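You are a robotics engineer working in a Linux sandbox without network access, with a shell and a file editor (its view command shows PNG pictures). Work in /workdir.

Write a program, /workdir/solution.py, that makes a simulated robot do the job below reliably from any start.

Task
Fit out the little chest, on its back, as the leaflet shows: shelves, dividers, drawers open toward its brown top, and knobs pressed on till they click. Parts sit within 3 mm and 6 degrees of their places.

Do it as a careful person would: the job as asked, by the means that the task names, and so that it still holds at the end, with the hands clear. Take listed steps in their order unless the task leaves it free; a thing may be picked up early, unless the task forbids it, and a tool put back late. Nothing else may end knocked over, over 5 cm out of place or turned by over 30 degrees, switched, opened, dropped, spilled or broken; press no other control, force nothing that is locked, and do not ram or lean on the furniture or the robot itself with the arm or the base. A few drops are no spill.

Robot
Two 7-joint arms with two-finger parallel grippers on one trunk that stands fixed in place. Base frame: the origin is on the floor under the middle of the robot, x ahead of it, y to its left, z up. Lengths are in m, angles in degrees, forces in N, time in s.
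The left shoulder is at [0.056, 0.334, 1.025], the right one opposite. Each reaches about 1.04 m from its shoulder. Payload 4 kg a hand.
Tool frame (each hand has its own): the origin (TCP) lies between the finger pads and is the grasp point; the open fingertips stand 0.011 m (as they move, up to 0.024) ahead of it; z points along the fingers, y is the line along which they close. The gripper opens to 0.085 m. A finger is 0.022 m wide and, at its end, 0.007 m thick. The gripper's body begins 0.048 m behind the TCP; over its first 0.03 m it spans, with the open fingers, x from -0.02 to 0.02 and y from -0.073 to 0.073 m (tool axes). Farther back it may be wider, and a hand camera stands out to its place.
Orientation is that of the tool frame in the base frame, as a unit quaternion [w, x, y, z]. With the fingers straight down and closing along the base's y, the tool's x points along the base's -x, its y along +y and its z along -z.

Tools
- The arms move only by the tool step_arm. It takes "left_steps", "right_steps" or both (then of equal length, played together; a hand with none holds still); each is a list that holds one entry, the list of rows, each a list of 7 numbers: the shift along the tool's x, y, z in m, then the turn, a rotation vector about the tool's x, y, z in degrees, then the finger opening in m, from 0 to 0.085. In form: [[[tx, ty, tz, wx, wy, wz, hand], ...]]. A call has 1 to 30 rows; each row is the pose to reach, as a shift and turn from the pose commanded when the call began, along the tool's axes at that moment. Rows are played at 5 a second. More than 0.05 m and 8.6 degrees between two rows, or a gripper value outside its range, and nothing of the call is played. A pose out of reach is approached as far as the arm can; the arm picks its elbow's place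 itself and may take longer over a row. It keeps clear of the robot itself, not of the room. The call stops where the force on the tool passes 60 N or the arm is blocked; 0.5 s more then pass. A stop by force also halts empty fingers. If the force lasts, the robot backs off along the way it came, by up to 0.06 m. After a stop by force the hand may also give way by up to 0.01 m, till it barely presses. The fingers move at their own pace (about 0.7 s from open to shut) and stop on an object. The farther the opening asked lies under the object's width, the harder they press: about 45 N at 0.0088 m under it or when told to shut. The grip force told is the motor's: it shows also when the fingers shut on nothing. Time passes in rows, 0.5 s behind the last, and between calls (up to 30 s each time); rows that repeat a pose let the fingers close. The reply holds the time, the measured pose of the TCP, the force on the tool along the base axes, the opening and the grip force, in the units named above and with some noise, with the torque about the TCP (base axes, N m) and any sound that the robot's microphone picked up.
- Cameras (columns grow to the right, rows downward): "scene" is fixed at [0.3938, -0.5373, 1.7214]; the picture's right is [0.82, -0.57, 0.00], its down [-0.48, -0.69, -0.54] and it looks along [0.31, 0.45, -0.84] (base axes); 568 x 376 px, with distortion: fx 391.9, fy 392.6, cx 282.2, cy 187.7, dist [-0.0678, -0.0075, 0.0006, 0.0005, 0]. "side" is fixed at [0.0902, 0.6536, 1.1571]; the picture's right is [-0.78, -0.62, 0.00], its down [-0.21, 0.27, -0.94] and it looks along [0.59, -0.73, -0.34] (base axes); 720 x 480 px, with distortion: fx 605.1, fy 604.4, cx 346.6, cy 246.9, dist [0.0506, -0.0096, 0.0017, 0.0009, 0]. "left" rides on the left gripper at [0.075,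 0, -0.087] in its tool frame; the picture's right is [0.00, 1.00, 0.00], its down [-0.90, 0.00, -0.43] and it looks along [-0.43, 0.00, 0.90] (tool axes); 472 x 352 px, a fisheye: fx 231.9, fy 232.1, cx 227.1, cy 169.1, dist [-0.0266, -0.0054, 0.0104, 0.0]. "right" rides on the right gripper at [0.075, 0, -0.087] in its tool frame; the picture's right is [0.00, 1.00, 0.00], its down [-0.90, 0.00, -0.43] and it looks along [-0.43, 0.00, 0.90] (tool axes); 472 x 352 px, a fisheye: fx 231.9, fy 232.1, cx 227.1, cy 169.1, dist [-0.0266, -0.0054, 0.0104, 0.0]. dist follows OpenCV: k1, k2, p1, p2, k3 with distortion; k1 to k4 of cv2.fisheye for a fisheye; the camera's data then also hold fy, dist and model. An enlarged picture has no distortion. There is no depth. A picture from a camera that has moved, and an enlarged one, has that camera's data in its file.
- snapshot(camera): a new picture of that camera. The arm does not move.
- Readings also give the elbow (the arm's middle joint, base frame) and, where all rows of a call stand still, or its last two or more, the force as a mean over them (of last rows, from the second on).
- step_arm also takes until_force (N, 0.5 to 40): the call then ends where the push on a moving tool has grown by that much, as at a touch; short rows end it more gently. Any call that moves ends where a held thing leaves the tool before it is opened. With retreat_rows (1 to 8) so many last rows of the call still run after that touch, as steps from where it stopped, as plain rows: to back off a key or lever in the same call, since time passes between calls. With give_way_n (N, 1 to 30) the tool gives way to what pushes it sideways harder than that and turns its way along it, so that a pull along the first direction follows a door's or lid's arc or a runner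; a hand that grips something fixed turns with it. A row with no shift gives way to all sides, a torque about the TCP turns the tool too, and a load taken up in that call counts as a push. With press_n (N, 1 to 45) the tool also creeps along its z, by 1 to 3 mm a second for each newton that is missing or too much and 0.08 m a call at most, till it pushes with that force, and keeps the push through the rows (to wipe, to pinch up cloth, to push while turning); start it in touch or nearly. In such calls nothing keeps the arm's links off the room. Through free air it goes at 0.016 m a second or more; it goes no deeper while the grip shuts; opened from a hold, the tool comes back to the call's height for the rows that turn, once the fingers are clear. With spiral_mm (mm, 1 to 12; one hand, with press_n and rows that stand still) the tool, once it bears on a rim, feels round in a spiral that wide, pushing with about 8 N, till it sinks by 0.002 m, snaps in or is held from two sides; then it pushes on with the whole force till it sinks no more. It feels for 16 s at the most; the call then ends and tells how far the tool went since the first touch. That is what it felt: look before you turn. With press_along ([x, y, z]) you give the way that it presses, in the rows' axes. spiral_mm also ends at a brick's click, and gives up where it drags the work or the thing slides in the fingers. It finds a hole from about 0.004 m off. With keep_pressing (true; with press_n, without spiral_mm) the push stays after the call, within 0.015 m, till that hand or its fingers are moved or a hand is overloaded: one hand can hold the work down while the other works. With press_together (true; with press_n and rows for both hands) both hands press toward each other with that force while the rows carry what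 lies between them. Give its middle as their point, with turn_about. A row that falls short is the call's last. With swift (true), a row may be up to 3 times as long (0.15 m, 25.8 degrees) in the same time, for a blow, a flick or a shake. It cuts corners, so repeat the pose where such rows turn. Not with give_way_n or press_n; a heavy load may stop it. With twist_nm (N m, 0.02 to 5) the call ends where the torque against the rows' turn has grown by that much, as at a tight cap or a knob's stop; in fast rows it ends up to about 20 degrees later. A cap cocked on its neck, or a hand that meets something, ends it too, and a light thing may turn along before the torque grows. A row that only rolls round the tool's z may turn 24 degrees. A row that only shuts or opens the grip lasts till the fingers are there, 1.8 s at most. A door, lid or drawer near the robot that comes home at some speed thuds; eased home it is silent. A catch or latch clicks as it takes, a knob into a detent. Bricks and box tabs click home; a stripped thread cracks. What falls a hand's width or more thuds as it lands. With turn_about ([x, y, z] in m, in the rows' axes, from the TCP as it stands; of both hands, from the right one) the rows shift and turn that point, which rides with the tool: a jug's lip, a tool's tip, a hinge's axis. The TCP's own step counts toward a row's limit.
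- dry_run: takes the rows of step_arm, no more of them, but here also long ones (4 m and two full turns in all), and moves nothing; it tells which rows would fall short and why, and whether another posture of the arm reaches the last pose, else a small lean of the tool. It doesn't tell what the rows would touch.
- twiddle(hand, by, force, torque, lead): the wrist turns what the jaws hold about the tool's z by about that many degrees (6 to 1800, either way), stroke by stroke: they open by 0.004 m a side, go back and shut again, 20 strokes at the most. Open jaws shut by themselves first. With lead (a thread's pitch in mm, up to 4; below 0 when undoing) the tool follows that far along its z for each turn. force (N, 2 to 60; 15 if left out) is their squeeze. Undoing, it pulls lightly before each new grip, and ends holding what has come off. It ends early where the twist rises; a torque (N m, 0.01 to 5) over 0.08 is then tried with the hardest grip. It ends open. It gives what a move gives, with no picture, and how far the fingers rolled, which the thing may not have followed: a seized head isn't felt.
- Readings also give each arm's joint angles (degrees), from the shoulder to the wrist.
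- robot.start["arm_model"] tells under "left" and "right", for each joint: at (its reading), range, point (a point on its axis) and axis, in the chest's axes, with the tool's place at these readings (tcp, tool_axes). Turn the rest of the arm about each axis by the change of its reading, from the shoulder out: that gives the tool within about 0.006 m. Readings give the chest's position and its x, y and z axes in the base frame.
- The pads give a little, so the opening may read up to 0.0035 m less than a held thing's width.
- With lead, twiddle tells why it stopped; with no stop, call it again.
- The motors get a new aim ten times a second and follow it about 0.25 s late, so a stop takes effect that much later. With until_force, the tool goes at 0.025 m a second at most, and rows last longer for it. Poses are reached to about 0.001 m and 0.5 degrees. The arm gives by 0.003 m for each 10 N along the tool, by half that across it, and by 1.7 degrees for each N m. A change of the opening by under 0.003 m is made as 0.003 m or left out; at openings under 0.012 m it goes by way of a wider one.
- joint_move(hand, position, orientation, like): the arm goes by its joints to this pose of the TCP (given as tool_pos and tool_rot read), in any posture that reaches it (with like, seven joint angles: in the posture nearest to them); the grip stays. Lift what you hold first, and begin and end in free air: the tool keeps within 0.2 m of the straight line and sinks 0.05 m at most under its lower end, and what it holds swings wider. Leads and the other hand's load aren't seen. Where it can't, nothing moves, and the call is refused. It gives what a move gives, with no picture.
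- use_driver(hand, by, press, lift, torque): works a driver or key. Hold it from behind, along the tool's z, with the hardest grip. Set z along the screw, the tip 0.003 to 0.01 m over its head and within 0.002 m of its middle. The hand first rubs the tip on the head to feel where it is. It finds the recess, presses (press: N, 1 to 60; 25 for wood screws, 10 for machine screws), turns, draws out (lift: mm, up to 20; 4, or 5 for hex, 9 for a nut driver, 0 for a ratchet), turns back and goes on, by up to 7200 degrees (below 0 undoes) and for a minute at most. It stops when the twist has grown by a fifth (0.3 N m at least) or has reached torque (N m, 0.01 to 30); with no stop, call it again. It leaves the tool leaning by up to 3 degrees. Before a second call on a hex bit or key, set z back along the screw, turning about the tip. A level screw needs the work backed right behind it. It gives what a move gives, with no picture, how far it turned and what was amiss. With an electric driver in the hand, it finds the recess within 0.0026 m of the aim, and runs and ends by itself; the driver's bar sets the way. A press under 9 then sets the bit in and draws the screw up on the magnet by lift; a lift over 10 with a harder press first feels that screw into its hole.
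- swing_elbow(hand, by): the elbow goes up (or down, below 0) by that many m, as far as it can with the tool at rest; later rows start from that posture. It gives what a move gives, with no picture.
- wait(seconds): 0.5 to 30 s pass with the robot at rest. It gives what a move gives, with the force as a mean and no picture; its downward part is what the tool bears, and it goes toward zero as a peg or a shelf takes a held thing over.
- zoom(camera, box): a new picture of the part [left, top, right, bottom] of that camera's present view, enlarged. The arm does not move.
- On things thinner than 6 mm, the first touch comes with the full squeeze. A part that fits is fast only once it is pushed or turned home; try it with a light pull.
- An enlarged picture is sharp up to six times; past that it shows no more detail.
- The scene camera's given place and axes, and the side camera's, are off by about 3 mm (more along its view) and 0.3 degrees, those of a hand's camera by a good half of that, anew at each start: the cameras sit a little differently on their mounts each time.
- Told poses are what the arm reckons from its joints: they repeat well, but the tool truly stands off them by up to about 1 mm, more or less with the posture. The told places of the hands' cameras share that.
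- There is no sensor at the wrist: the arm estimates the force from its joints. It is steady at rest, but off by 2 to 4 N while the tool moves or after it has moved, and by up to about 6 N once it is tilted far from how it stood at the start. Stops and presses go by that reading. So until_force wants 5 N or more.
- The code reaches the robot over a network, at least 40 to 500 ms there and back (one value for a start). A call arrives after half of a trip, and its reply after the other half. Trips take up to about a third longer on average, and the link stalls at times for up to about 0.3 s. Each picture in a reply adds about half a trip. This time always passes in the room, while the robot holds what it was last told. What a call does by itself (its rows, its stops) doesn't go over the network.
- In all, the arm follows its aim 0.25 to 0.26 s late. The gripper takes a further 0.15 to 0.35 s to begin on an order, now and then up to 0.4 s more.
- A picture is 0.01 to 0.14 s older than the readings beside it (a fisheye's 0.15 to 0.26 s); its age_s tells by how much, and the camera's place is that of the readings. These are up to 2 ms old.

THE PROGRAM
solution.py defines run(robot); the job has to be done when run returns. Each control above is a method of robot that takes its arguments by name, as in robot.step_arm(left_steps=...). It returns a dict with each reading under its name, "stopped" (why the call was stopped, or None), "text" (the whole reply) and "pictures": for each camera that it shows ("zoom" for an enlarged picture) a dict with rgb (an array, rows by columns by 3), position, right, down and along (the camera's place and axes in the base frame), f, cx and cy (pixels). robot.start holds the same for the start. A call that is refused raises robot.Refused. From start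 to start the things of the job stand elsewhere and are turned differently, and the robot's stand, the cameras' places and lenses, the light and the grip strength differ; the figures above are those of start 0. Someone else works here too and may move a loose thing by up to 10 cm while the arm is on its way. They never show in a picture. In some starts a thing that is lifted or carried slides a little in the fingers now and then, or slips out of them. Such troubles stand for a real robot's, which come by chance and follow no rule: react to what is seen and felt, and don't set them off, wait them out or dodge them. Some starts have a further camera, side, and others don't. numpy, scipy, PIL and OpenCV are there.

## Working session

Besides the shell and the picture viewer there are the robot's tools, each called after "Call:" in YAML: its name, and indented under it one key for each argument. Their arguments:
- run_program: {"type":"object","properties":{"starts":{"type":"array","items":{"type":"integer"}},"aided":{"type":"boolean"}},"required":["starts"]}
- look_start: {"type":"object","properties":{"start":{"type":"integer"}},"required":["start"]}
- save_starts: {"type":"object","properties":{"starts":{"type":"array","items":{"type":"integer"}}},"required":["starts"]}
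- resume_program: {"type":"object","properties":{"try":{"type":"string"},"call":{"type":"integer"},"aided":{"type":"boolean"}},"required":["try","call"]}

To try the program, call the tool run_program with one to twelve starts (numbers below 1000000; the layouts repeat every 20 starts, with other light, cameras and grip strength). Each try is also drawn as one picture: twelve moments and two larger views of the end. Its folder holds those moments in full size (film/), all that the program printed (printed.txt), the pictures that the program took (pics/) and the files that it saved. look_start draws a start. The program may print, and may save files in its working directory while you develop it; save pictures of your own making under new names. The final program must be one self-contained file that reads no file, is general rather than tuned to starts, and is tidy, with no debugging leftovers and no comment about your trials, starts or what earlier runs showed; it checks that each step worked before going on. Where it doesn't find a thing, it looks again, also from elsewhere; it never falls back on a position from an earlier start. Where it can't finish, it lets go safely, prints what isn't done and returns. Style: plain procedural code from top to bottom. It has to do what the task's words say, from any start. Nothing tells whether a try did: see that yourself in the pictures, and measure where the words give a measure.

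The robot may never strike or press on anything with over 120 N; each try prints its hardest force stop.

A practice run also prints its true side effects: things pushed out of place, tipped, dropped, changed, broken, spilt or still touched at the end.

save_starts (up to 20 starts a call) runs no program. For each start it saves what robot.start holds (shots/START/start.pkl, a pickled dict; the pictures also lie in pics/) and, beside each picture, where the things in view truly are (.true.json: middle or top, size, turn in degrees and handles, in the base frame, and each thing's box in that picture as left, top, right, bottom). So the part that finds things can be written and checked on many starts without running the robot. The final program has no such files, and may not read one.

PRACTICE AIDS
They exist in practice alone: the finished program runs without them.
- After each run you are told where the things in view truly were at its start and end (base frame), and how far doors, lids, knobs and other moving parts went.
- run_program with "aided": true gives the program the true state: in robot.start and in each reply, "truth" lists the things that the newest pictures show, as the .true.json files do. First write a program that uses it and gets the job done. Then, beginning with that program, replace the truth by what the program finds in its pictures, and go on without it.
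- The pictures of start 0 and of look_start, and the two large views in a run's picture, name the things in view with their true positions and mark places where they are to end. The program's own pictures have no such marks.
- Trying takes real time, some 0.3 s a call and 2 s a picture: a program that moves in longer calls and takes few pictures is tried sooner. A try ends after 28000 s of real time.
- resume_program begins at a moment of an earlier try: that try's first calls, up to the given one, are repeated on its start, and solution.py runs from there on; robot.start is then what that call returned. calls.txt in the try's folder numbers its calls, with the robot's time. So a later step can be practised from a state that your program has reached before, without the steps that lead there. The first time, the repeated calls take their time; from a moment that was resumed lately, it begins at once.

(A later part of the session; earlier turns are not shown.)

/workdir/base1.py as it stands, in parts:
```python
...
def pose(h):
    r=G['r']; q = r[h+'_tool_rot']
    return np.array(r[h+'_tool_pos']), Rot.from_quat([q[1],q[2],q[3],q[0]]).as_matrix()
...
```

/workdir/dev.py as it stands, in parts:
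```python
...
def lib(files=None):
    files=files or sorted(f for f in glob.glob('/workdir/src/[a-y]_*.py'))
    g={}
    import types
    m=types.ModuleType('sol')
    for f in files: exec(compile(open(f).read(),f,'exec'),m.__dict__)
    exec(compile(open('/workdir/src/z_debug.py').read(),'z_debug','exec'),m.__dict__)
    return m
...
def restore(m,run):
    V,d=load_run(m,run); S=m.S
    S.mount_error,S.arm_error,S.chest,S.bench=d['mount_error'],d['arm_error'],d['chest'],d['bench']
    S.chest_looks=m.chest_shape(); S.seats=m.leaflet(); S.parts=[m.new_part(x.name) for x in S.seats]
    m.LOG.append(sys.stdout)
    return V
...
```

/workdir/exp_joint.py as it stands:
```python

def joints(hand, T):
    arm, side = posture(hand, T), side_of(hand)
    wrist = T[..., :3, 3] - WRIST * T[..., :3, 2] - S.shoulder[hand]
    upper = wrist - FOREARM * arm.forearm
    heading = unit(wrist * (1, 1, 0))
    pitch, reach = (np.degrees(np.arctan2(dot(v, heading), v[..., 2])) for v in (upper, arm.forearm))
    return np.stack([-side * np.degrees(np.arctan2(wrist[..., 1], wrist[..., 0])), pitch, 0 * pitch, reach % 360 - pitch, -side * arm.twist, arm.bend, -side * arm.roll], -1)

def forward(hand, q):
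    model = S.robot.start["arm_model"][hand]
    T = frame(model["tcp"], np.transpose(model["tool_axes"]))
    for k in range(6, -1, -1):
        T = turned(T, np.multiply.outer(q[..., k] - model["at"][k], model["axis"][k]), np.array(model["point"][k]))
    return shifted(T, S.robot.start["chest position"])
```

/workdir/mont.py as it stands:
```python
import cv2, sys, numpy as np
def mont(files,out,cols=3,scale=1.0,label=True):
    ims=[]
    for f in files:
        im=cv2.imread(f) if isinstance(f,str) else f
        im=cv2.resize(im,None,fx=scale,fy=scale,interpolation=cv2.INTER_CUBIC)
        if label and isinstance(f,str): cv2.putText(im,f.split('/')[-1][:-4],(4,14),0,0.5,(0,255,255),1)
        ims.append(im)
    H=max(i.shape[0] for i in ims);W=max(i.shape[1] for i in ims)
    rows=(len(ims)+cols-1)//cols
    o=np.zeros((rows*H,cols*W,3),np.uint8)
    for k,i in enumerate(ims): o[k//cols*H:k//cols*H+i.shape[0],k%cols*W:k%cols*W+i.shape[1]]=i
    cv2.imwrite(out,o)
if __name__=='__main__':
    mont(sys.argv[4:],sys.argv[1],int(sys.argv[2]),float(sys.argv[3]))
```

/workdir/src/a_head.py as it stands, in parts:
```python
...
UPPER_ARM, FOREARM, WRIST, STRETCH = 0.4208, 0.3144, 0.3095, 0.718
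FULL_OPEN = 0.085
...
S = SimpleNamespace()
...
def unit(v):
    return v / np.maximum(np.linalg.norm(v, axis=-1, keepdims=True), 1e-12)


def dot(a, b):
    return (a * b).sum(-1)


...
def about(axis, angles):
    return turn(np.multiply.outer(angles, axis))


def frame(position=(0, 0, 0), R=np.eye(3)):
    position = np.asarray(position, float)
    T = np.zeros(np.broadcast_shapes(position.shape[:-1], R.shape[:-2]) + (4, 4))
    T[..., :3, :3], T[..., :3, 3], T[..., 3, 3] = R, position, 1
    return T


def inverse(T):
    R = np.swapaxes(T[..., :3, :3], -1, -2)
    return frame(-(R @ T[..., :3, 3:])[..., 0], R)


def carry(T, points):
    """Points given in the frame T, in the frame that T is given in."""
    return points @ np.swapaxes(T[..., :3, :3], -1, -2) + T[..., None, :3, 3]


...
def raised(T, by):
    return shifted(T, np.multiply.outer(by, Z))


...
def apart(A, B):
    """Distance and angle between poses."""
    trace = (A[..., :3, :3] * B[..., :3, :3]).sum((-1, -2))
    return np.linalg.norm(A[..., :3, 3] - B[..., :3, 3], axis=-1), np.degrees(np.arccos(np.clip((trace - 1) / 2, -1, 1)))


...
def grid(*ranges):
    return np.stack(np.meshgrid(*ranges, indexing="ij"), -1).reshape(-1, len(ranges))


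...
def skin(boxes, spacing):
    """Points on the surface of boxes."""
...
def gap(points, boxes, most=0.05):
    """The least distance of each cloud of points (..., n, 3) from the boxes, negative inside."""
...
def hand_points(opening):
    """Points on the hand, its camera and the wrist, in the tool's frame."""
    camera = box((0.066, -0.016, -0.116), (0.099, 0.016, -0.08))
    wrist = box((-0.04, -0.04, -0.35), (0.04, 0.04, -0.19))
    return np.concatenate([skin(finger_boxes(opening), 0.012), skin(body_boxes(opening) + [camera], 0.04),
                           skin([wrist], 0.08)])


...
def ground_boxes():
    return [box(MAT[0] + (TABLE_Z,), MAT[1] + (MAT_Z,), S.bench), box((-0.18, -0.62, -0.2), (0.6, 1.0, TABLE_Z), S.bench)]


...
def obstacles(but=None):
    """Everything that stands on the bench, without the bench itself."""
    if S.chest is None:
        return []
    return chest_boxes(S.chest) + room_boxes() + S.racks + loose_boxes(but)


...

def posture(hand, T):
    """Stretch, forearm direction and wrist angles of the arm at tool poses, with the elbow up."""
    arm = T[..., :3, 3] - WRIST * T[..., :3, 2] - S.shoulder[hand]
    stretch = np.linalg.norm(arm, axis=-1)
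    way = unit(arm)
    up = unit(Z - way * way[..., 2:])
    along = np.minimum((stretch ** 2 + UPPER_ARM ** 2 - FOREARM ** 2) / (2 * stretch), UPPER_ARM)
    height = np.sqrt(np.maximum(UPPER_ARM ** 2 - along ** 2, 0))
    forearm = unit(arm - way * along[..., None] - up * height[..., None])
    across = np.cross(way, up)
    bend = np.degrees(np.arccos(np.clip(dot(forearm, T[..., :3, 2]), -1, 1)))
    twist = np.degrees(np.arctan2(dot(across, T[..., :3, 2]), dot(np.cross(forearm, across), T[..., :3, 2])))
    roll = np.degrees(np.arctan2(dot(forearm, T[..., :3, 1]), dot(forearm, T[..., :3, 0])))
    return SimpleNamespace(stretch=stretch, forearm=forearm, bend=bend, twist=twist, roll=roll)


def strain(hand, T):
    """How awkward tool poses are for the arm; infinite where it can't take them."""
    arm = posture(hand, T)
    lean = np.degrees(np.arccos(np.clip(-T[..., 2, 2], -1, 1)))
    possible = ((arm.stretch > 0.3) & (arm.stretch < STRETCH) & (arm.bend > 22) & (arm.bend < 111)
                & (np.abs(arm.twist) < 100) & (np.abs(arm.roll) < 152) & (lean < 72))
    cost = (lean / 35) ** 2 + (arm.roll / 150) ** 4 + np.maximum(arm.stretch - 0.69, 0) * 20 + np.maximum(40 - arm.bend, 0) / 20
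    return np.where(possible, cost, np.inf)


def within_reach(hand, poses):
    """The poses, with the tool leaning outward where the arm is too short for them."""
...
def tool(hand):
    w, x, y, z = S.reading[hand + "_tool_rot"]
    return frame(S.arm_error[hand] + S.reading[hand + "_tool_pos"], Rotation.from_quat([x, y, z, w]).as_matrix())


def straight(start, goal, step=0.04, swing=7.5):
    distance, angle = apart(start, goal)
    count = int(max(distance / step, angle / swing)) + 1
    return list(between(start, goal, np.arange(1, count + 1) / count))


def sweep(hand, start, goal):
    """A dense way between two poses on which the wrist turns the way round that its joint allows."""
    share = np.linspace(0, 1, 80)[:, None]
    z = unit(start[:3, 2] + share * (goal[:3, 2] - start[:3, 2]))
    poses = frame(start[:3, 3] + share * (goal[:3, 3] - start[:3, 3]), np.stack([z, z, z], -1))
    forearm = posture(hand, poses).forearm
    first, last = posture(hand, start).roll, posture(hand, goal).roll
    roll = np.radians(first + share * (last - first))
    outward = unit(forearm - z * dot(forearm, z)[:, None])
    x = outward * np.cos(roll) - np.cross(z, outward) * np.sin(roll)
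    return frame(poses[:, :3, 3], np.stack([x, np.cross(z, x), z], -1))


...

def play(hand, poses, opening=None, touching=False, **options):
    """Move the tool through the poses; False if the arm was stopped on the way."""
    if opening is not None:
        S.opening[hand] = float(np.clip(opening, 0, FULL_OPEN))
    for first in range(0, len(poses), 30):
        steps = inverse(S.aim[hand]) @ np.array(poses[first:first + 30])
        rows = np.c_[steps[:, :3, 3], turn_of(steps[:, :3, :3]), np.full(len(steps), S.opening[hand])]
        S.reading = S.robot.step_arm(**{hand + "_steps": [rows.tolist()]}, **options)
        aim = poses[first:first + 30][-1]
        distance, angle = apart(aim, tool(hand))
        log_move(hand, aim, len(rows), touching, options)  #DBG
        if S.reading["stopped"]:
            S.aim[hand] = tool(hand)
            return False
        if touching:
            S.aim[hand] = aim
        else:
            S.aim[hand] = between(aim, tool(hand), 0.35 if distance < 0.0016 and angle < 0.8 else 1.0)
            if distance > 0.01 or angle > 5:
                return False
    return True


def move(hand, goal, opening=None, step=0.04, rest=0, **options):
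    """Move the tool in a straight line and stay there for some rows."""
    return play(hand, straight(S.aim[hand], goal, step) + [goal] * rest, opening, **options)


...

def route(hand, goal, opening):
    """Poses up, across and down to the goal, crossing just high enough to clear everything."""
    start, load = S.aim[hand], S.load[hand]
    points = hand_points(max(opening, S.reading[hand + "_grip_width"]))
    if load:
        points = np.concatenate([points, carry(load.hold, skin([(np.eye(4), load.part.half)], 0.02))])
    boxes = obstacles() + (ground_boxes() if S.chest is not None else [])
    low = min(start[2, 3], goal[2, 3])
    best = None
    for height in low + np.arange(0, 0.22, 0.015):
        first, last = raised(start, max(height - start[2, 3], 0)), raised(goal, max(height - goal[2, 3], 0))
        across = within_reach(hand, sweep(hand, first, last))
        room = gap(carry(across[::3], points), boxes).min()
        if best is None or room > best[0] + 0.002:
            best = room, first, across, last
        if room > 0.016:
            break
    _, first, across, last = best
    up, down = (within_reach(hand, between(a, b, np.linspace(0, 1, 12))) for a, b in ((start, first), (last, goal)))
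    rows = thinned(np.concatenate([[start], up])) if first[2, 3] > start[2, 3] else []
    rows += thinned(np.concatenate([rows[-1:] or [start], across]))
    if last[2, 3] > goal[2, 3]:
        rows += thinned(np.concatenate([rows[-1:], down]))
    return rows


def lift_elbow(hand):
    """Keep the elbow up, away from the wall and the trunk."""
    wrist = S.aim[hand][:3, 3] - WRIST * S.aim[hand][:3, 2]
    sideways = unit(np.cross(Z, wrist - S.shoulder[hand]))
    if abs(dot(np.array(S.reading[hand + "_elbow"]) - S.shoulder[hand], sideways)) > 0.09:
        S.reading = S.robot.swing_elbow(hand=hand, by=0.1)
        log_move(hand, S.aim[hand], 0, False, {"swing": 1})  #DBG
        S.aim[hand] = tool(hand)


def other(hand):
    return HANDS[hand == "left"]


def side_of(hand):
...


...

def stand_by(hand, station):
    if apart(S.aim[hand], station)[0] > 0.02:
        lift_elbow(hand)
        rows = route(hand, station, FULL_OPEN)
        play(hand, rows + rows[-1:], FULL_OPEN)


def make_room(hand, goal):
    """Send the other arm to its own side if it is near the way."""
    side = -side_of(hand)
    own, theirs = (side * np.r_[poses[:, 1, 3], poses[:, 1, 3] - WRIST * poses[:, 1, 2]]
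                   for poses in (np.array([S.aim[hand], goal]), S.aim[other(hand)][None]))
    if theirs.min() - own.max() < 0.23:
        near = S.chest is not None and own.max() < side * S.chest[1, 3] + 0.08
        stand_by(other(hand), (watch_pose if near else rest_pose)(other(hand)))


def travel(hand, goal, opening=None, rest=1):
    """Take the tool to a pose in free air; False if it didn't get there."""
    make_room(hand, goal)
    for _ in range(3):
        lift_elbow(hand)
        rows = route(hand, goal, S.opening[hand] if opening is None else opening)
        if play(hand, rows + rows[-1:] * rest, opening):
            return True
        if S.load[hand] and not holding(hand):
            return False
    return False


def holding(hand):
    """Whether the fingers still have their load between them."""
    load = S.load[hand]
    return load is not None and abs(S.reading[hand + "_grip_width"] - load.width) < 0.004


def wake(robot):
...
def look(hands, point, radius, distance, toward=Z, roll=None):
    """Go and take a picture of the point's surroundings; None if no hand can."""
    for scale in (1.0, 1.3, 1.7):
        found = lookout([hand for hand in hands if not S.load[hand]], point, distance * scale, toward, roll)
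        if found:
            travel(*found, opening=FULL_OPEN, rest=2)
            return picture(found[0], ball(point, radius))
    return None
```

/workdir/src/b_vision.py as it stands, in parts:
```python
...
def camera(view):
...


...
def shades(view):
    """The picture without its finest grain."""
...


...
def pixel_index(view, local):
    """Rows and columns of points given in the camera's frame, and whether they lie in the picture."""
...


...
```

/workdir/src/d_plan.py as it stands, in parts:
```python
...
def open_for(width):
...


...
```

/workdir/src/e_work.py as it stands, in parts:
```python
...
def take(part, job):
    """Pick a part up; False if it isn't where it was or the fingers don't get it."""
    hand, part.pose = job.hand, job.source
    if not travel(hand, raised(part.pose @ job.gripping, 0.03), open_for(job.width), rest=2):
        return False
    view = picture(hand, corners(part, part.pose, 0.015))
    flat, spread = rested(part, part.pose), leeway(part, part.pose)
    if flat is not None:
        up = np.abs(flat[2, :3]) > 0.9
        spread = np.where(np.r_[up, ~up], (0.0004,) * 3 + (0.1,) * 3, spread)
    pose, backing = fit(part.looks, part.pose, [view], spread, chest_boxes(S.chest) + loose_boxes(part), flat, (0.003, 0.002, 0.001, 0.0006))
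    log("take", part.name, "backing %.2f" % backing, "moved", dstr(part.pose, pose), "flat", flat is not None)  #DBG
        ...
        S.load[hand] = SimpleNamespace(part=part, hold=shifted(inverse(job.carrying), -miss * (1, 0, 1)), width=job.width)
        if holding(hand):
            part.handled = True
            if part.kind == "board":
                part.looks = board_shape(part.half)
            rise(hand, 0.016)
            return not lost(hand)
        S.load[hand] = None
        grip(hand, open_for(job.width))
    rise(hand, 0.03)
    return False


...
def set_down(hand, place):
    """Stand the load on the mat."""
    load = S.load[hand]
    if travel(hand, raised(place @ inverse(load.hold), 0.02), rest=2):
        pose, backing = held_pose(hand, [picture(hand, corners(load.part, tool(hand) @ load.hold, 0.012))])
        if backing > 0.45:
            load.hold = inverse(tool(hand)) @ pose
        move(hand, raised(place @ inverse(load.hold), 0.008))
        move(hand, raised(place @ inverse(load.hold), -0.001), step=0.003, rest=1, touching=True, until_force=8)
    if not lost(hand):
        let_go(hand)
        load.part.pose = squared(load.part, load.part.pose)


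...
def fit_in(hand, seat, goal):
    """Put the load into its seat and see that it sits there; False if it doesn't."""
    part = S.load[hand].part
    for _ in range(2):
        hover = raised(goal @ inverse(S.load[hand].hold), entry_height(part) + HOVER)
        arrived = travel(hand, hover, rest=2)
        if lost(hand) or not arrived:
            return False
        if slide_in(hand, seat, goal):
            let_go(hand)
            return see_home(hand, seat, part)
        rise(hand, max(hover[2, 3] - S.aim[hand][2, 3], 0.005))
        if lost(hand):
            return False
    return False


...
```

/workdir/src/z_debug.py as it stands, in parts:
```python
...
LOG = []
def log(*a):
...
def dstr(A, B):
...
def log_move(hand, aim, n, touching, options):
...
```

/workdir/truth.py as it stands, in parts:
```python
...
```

View /workdir/v/a.png

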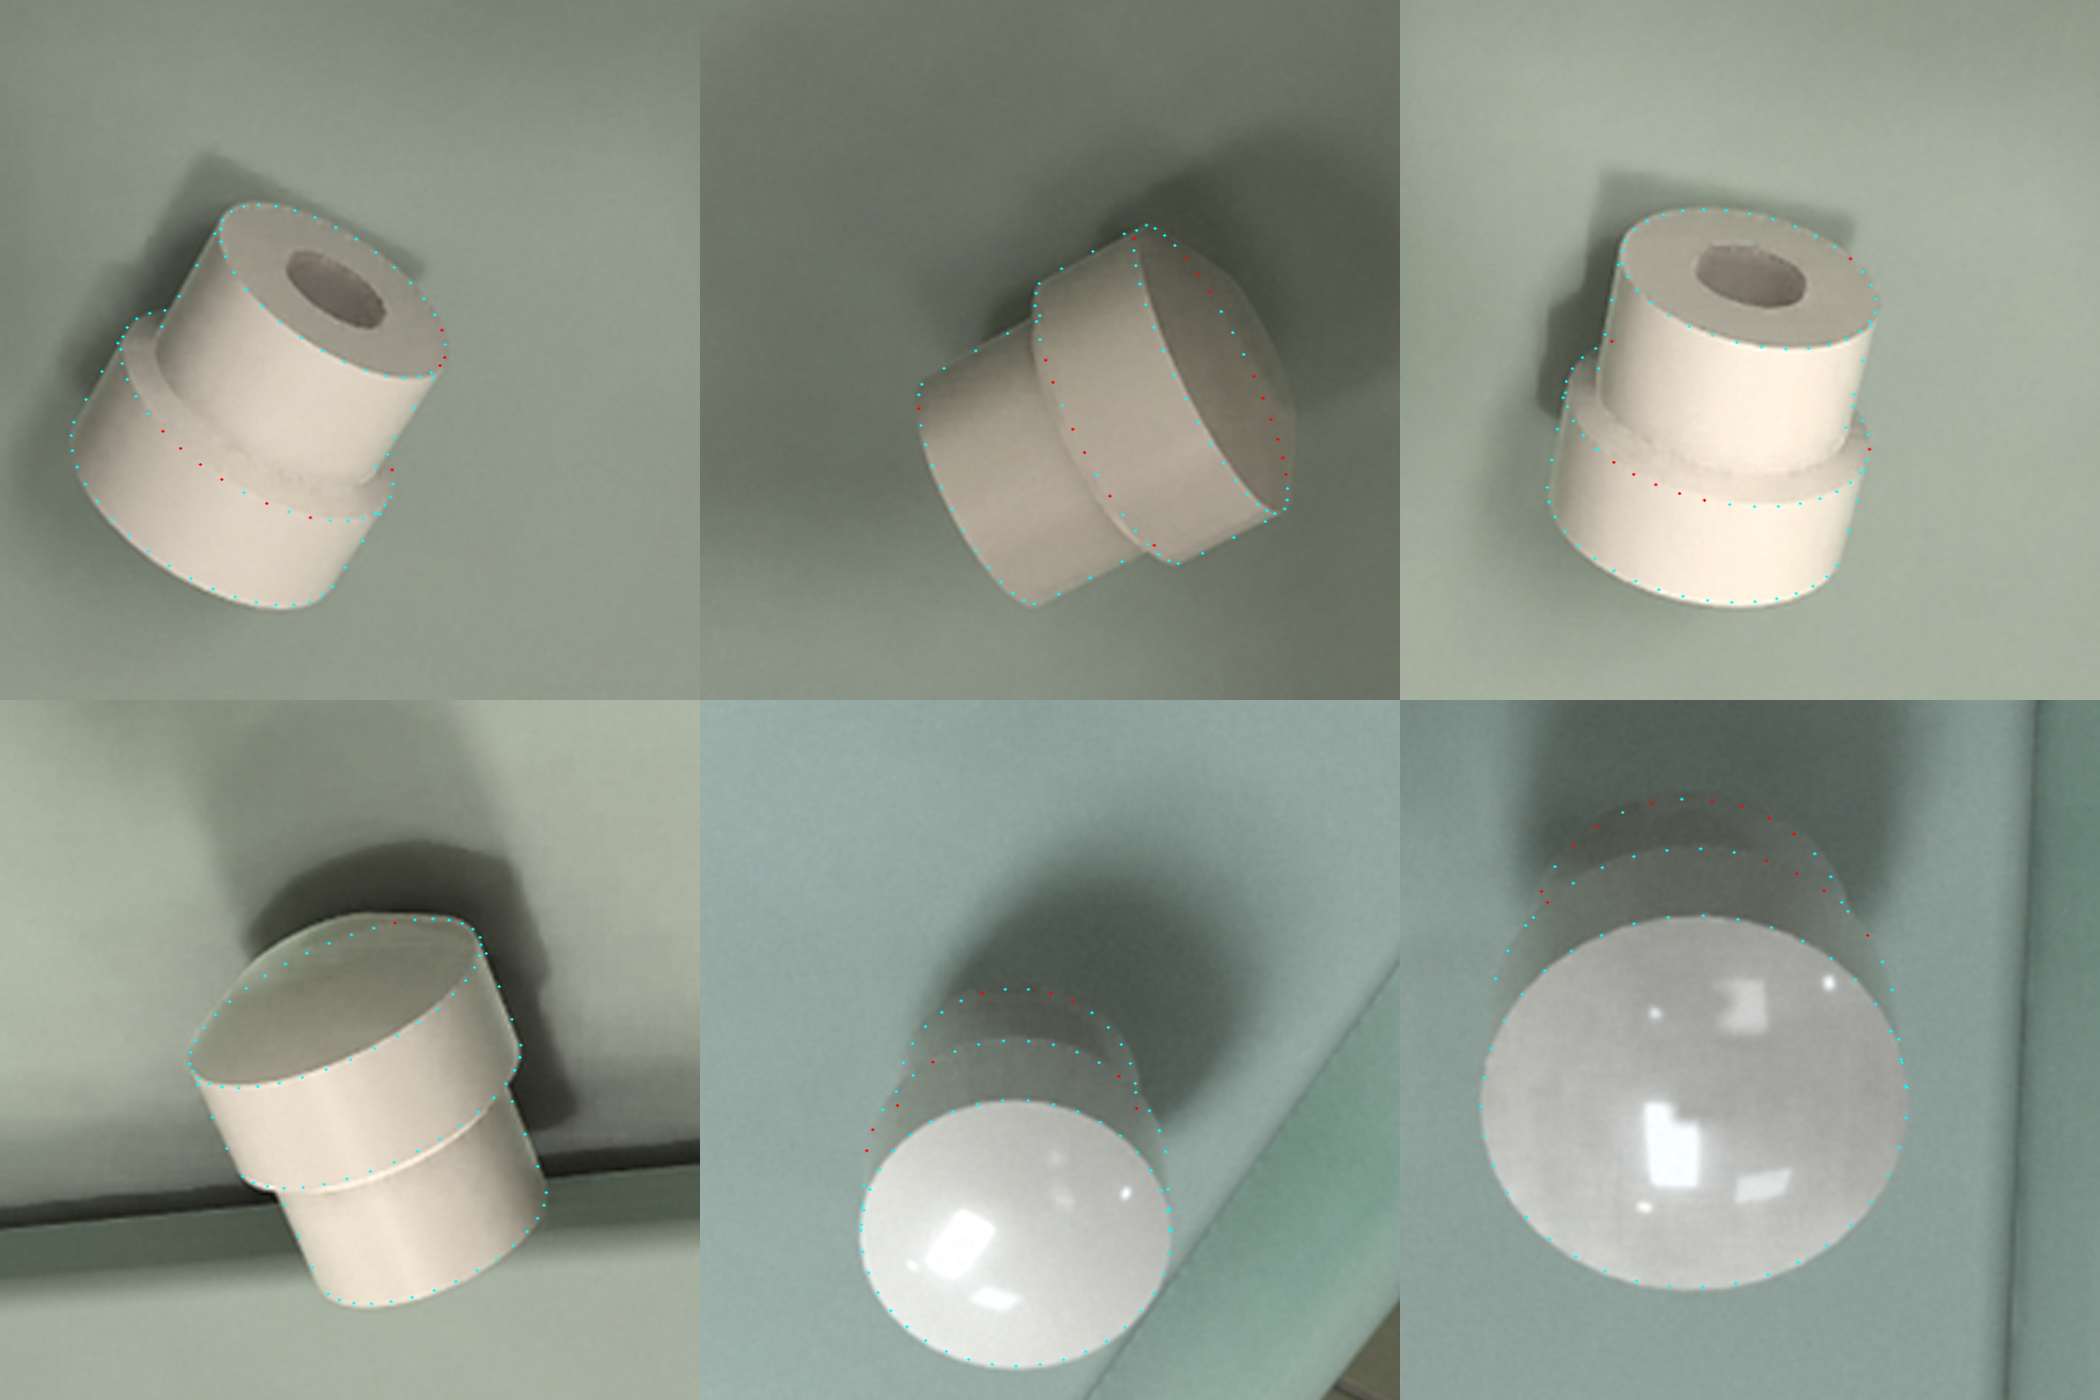

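```bash
cd /workdir && cp -r src src_v8 && python3 - <<'E'
import re
p='/workdir/src/a_head.py'; s=open(p).read()
a=s.index('def posture(hand, T):'); b=s.index('def strain(hand, T):')
s=s[:a]+'''def posture(hand, T):
    """The arm's stretch and angles at tool poses, with the elbow up."""
    arm = T[..., :3, 3] - WRIST * T[..., :3, 2] - S.shoulder[hand]
    stretch = np.linalg.norm(arm, axis=-1)
    elbow = np.arccos(np.clip((stretch ** 2 - UPPER_ARM ** 2 - FOREARM ** 2) / (2 * UPPER_ARM * FOREARM), -1, 1))
    pitch = np.arccos(arm[..., 2] / stretch) - np.arctan2(FOREARM * np.sin(elbow), UPPER_ARM + FOREARM * np.cos(elbow))
    ahead = unit(arm * (1, 1, 0))
    forearm, across = ahead * np.sin(pitch + elbow)[..., None] + Z * np.cos(pitch + elbow)[..., None], np.cross(Z, ahead)
    x, y, z = np.moveaxis(T[..., :3, :3], -1, 0)
    twist, bend = np.arctan2(dot(across, z), dot(np.cross(across, forearm), z)), np.arccos(np.clip(dot(forearm, z), -1, 1))
    roll = np.arctan2(dot(forearm, y), dot(forearm, x))
    angles = np.degrees(np.stack([np.arctan2(arm[..., 1], arm[..., 0]), pitch, 0 * pitch, elbow, twist, bend, -roll], -1))
    return SimpleNamespace(stretch=stretch, angles=angles, twist=angles[..., 4], bend=angles[..., 5], roll=np.degrees(roll))


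def swept(hand, start, goal):
    """The tool's poses while the joints go evenly from one pose to another."""
    first, last = posture(hand, np.array([start, goal])).angles
    poses = frame(S.shoulder[hand])
    for angles, axis, length in zip(np.linspace(first, last, 25).T, (Z, Y, Z, Y, Z, Y, Z), (0, UPPER_ARM, 0, FOREARM, 0, WRIST, 0)):
        poses = poses @ frame(R=about(axis, angles)) @ frame(length * Z)
    return poses @ frame(R=about(Z, 180))


'''+s[b:]
a=s.index('def sweep(hand, start, goal):'); b=s.index('def play(')
s=s[:a]+'''def along(poses):
    """Rows that lead through the poses."""
    return [row for start, goal in zip(poses, poses[1:]) for row in straight(start, goal)]


'''+s[b:]
a=s.index('def route(hand, goal, opening):'); b=s.index('def other(hand):')
s=s[:a]+'''def route(hand, goal, opening):
    """Poses over the tool and over the goal, just high enough for the swing between them to clear everything."""
    start, load = S.aim[hand], S.load[hand]
    points = hand_points(opening)
    if load:
        points = np.concatenate([points, carry(load.hold, skin([(np.eye(4), load.part.half)], 0.02))])
    boxes = obstacles() + (ground_boxes() if S.chest is not None else [])
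    best = -np.inf, None
    for height in min(start[2, 3], goal[2, 3]) + np.arange(0, 0.22, 0.015):
        ends = within_reach(hand, np.array([raised(pose, max(height - pose[2, 3], 0)) for pose in (start, goal)]))
        room = gap(carry(swept(hand, *ends), points), boxes).min()
        if room > best[0] + 0.002:
            best = room, ends
        if room > 0.02:
            break
    return best[1]


def swing(hand, goal):
    """Go to a pose by the joints, with the elbow up; False if the arm didn't get there."""
    x, y, z, w = Rotation.from_matrix(goal[:3, :3]).as_quat()
    like = posture(hand, goal).angles * np.where(np.arange(7) % 2, 1, -side_of(hand))
    try:
        S.reading = S.robot.joint_move(hand=hand, position=(goal[:3, 3] - S.arm_error[hand]).tolist(), orientation=[w, x, y, z], like=like.tolist())
    except S.robot.Refused as refusal:
        log("REFUSED", refusal)  #DBG
        return play(hand, along(swept(hand, S.aim[hand], goal)))
    log_move(hand, goal, 0, False, {"joint": 1})  #DBG
    S.aim[hand] = tool(hand) if S.reading["stopped"] else goal
    return not S.reading["stopped"]


def cross(hand, goal, opening, rest=1):
    """Take the tool up, across and down to a pose; False if it didn't get there."""
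    start = S.aim[hand]
    first, last = route(hand, goal, max(opening, S.opening[hand]))
    if (first[2, 3] > start[2, 3] or opening != S.opening[hand]) and not play(hand, straight(start, first), opening):
        return False
    return swing(hand, last) and move(hand, goal, rest=rest)


'''+s[b:]
a=s.index('def stand_by(hand, station):'); b=s.index('def make_room(')
s=s[:a]+'''def stand_by(hand, station):
    if apart(S.aim[hand], station)[0] > 0.02:
        cross(hand, station, FULL_OPEN, 0)


'''+s[b:]
a=s.index('def travel(hand, goal'); b=s.index('def holding(hand):')
s=s[:a]+'''def travel(hand, goal, opening=None):
    """Take the tool to a pose in free air, with the other arm out of the way; False if it didn't get there."""
    make_room(hand, goal)
    for _ in range(2):
        if cross(hand, goal, S.opening[hand] if opening is None else opening):
            return True
        if S.load[hand] and not holding(hand):
            break
    return False


'''+s[b:]
s=s.replace("travel(*found, opening=FULL_OPEN, rest=2)","travel(*found, FULL_OPEN)")
s=s.replace("(arm.roll / 150) ** 4 +","0.3 * (arm.roll / 150) ** 2 + (arm.roll / 150) ** 4 +")
open(p,'w').write(s)
p='/workdir/src/e_work.py'; s=open(p).read()
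s=s.replace(", open_for(job.width), rest=2)",", open_for(job.width))").replace("0.02), rest=2):","0.02)):").replace("travel(hand, hover, rest=2)","travel(hand, hover)")
open(p,'w').write(s)
E
grep -n "rest=2\|lift_elbow\|thinned\|sweep\|\.forearm" src/*.py; python3 - <<'E'
import sys; sys.path.insert(0,'/workdir')
from dev import *
m=lib(); exec(open('/workdir/exp_joint.py').read(),m.__dict__)
d=pickle.load(open('/workdir/shots/0/start.pkl','rb'))
m.wake(SimpleNamespace(start=d))
for h in m.HANDS:
    Ts=[]
    for q in ([10,30,0,80,20,70,40],[-20,50,0,50,-30,50,-100],[0,-10,0,120,10,60,120]):
        T=m.forward(h,np.array(q,float)); Ts.append(T); print(q,np.round(m.posture(h,T).angles*np.where(np.arange(7) % 2, 1, -m.side_of(h)),1), m.posture(h,T).roll)
    W=m.swept(h,Ts[0],Ts[1]); print(m.dstr(W[0],Ts[0]),m.dstr(W[-1],Ts[1]), m.dstr(W[12],m.forward(h,np.array([-5,40,0,65,-5,60,-30.]))))
E
```

```text
[10, 30, 0, 80, 20, 70, 40] [ 10.5  30.6  -0.   79.1 -19.9  70.5 -39.7] -39.68448530303513
[-20, 50, 0, 50, -30, 50, -100] [-19.4  50.4  -0.   49.2  29.5  50.1 100.9] 100.89532113697872
[0, -10, 0, 120, 10, 60, 120] [   1.3   -9.4    0.   119.6  -10.2   60.  -118.6] -118.6099187217371
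(-0.00 0.00 0.00 | -0.00 -0.00 -0.00) (0.00 -0.00 0.00 | 0.00 0.00 -0.00) (-0.30 0.23 -0.05 | -0.00 -0.06 -0.03)
[10, 30, 0, 80, 20, 70, 40] [ 10.7  30.2   0.   79.8 -20.   70.3 -39.3] 39.33639075262155
[-20, 50, 0, 50, -30, 50, -100] [-19.4  49.7   0.   50.6  29.8  49.5 100.5] -100.45043436804367
[0, -10, 0, 120, 10, 60, 120] [   1.7   -9.9   -0.   120.   -10.3   60.3 -118.1] 118.13906692907727
(-0.00 -0.00 0.00 | -0.00 0.00 -0.00) (0.00 0.00 0.00 | -0.00 0.00 -0.00) (0.78 0.10 -0.15 | -0.06 0.09 0.11)
```

```bash
cd /workdir && python3 - <<'E'
p='/workdir/src/a_head.py'; s=open(p).read()
s=s.replace("    like = posture(hand, goal).angles * np.where(np.arange(7) % 2, 1, -side_of(hand))\n","    like = posture(hand, goal).angles * ((-1, 1, 1, 1, 1, 1, 1) if hand == \"left\" else (1, 1, -1, 1, -1, 1, -1))\n")
open(p,'w').write(s)
E
cat > tint.py <<'E'
from dev import *
import os
m=lib(); S=m.S
for run in sorted(glob.glob('runs/00[78]_*')):
    run=run.split('/')[1]
    V=restore(m,run); m.LOG[:]=[open(os.devnull,'w')]
    o=run[4:]
    for h in m.HANDS:
        rim=m.carry(S.chest,m.grid((-.076,.076),np.linspace(-.08,.08,40),[0]))
        back=m.carry(S.chest,m.grid(np.linspace(-.065,-.035,6),np.linspace(-.06,.06,20),[-m.DEPTH]))
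        for P in (rim,back):
            px=[]
            for v in V[:9]:
                if v.hand==h and v.f>300:
                    r,c,ins=m.pixel_index(v,m.carry(m.inverse(m.camera(v)),P)); px.append(m.shades(v)[r,c][ins])
            px=np.concatenate(px); ok=px.max(1)<250
            w=np.median(px[ok]/px[ok][:,1:2],0) if ok.any() else np.zeros(3)
            o+=' %s%.2f,%.2f(%3d,%.1f)'%(h[0] if P is rim else ' ',w[0],w[2],np.median(px),ok.mean())
    print(o)
E
python3 tint.py 2>&1 | grep -v Warn
```

```text
start0 l1.04,0.90(247,0.2)  1.05,0.88(191,0.9) r1.03,0.90(216,1.0)  1.04,0.89(165,1.0)
start13 l1.05,0.89(223,0.8)  1.06,0.88(173,1.0) r1.05,0.90(201,1.0)  1.06,0.89(153,1.0)
start16 l1.06,0.90(214,1.0)  1.07,0.90(164,1.0) r1.04,0.91(188,1.0)  1.05,0.90(138,1.0)
start6 l1.02,0.92(242,0.5)  1.07,0.86(186,1.0) r1.06,0.87(253,0.1)  1.08,0.87(202,0.8)
start21 l1.02,0.96(222,1.0)  1.03,0.95(174,1.0) r1.01,0.94(214,0.9)  1.02,0.93(166,1.0)
start22 l1.04,0.92(235,0.7)  1.07,0.90(179,1.0) r1.07,0.88(235,0.5)  1.09,0.87(180,1.0)
start23 l1.03,0.93(210,1.0)  1.04,0.91(154,1.0) r1.04,0.92(199,1.0)  1.05,0.91(147,1.0)
start24 l0.99,0.94(222,1.0)  0.99,0.92(199,1.0) r1.00,0.92(218,1.0)  0.99,0.91(162,1.0)
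start25 l1.03,0.90(192,1.0)  1.04,0.90(152,1.0) r1.03,0.90(191,1.0)  1.03,0.90(145,1.0)
start26 l0.99,0.94(194,1.0)  0.99,0.94(142,1.0) r0.94,1.01(226,0.9)  0.94,1.01(170,1.0)
start27 l1.01,0.95(253,0.2)  1.02,0.93(211,0.9) r1.05,0.91(232,0.6)  1.06,0.90(176,1.0)
start28 l1.03,0.93(244,0.6)  1.06,0.90(189,1.0) r1.06,0.87(250,0.2)  1.07,0.87(196,0.9)
start29 l1.04,0.90(198,1.0)  1.06,0.90(153,1.0) r1.07,0.89(213,1.0)  1.08,0.88(162,1.0)
start32 l1.00,0.94(212,1.0)  1.01,0.93(166,1.0) r1.07,0.88(217,0.6)  1.08,0.87(167,1.0)
start33 l1.01,0.91(222,1.0)  1.01,0.90(173,1.0) r1.04,0.90(231,0.4)  1.04,0.90(180,1.0)
start36 l1.04,0.90(219,1.0)  1.05,0.88(169,1.0) r1.05,0.88(229,0.4)  1.05,0.88(174,1.0)
```

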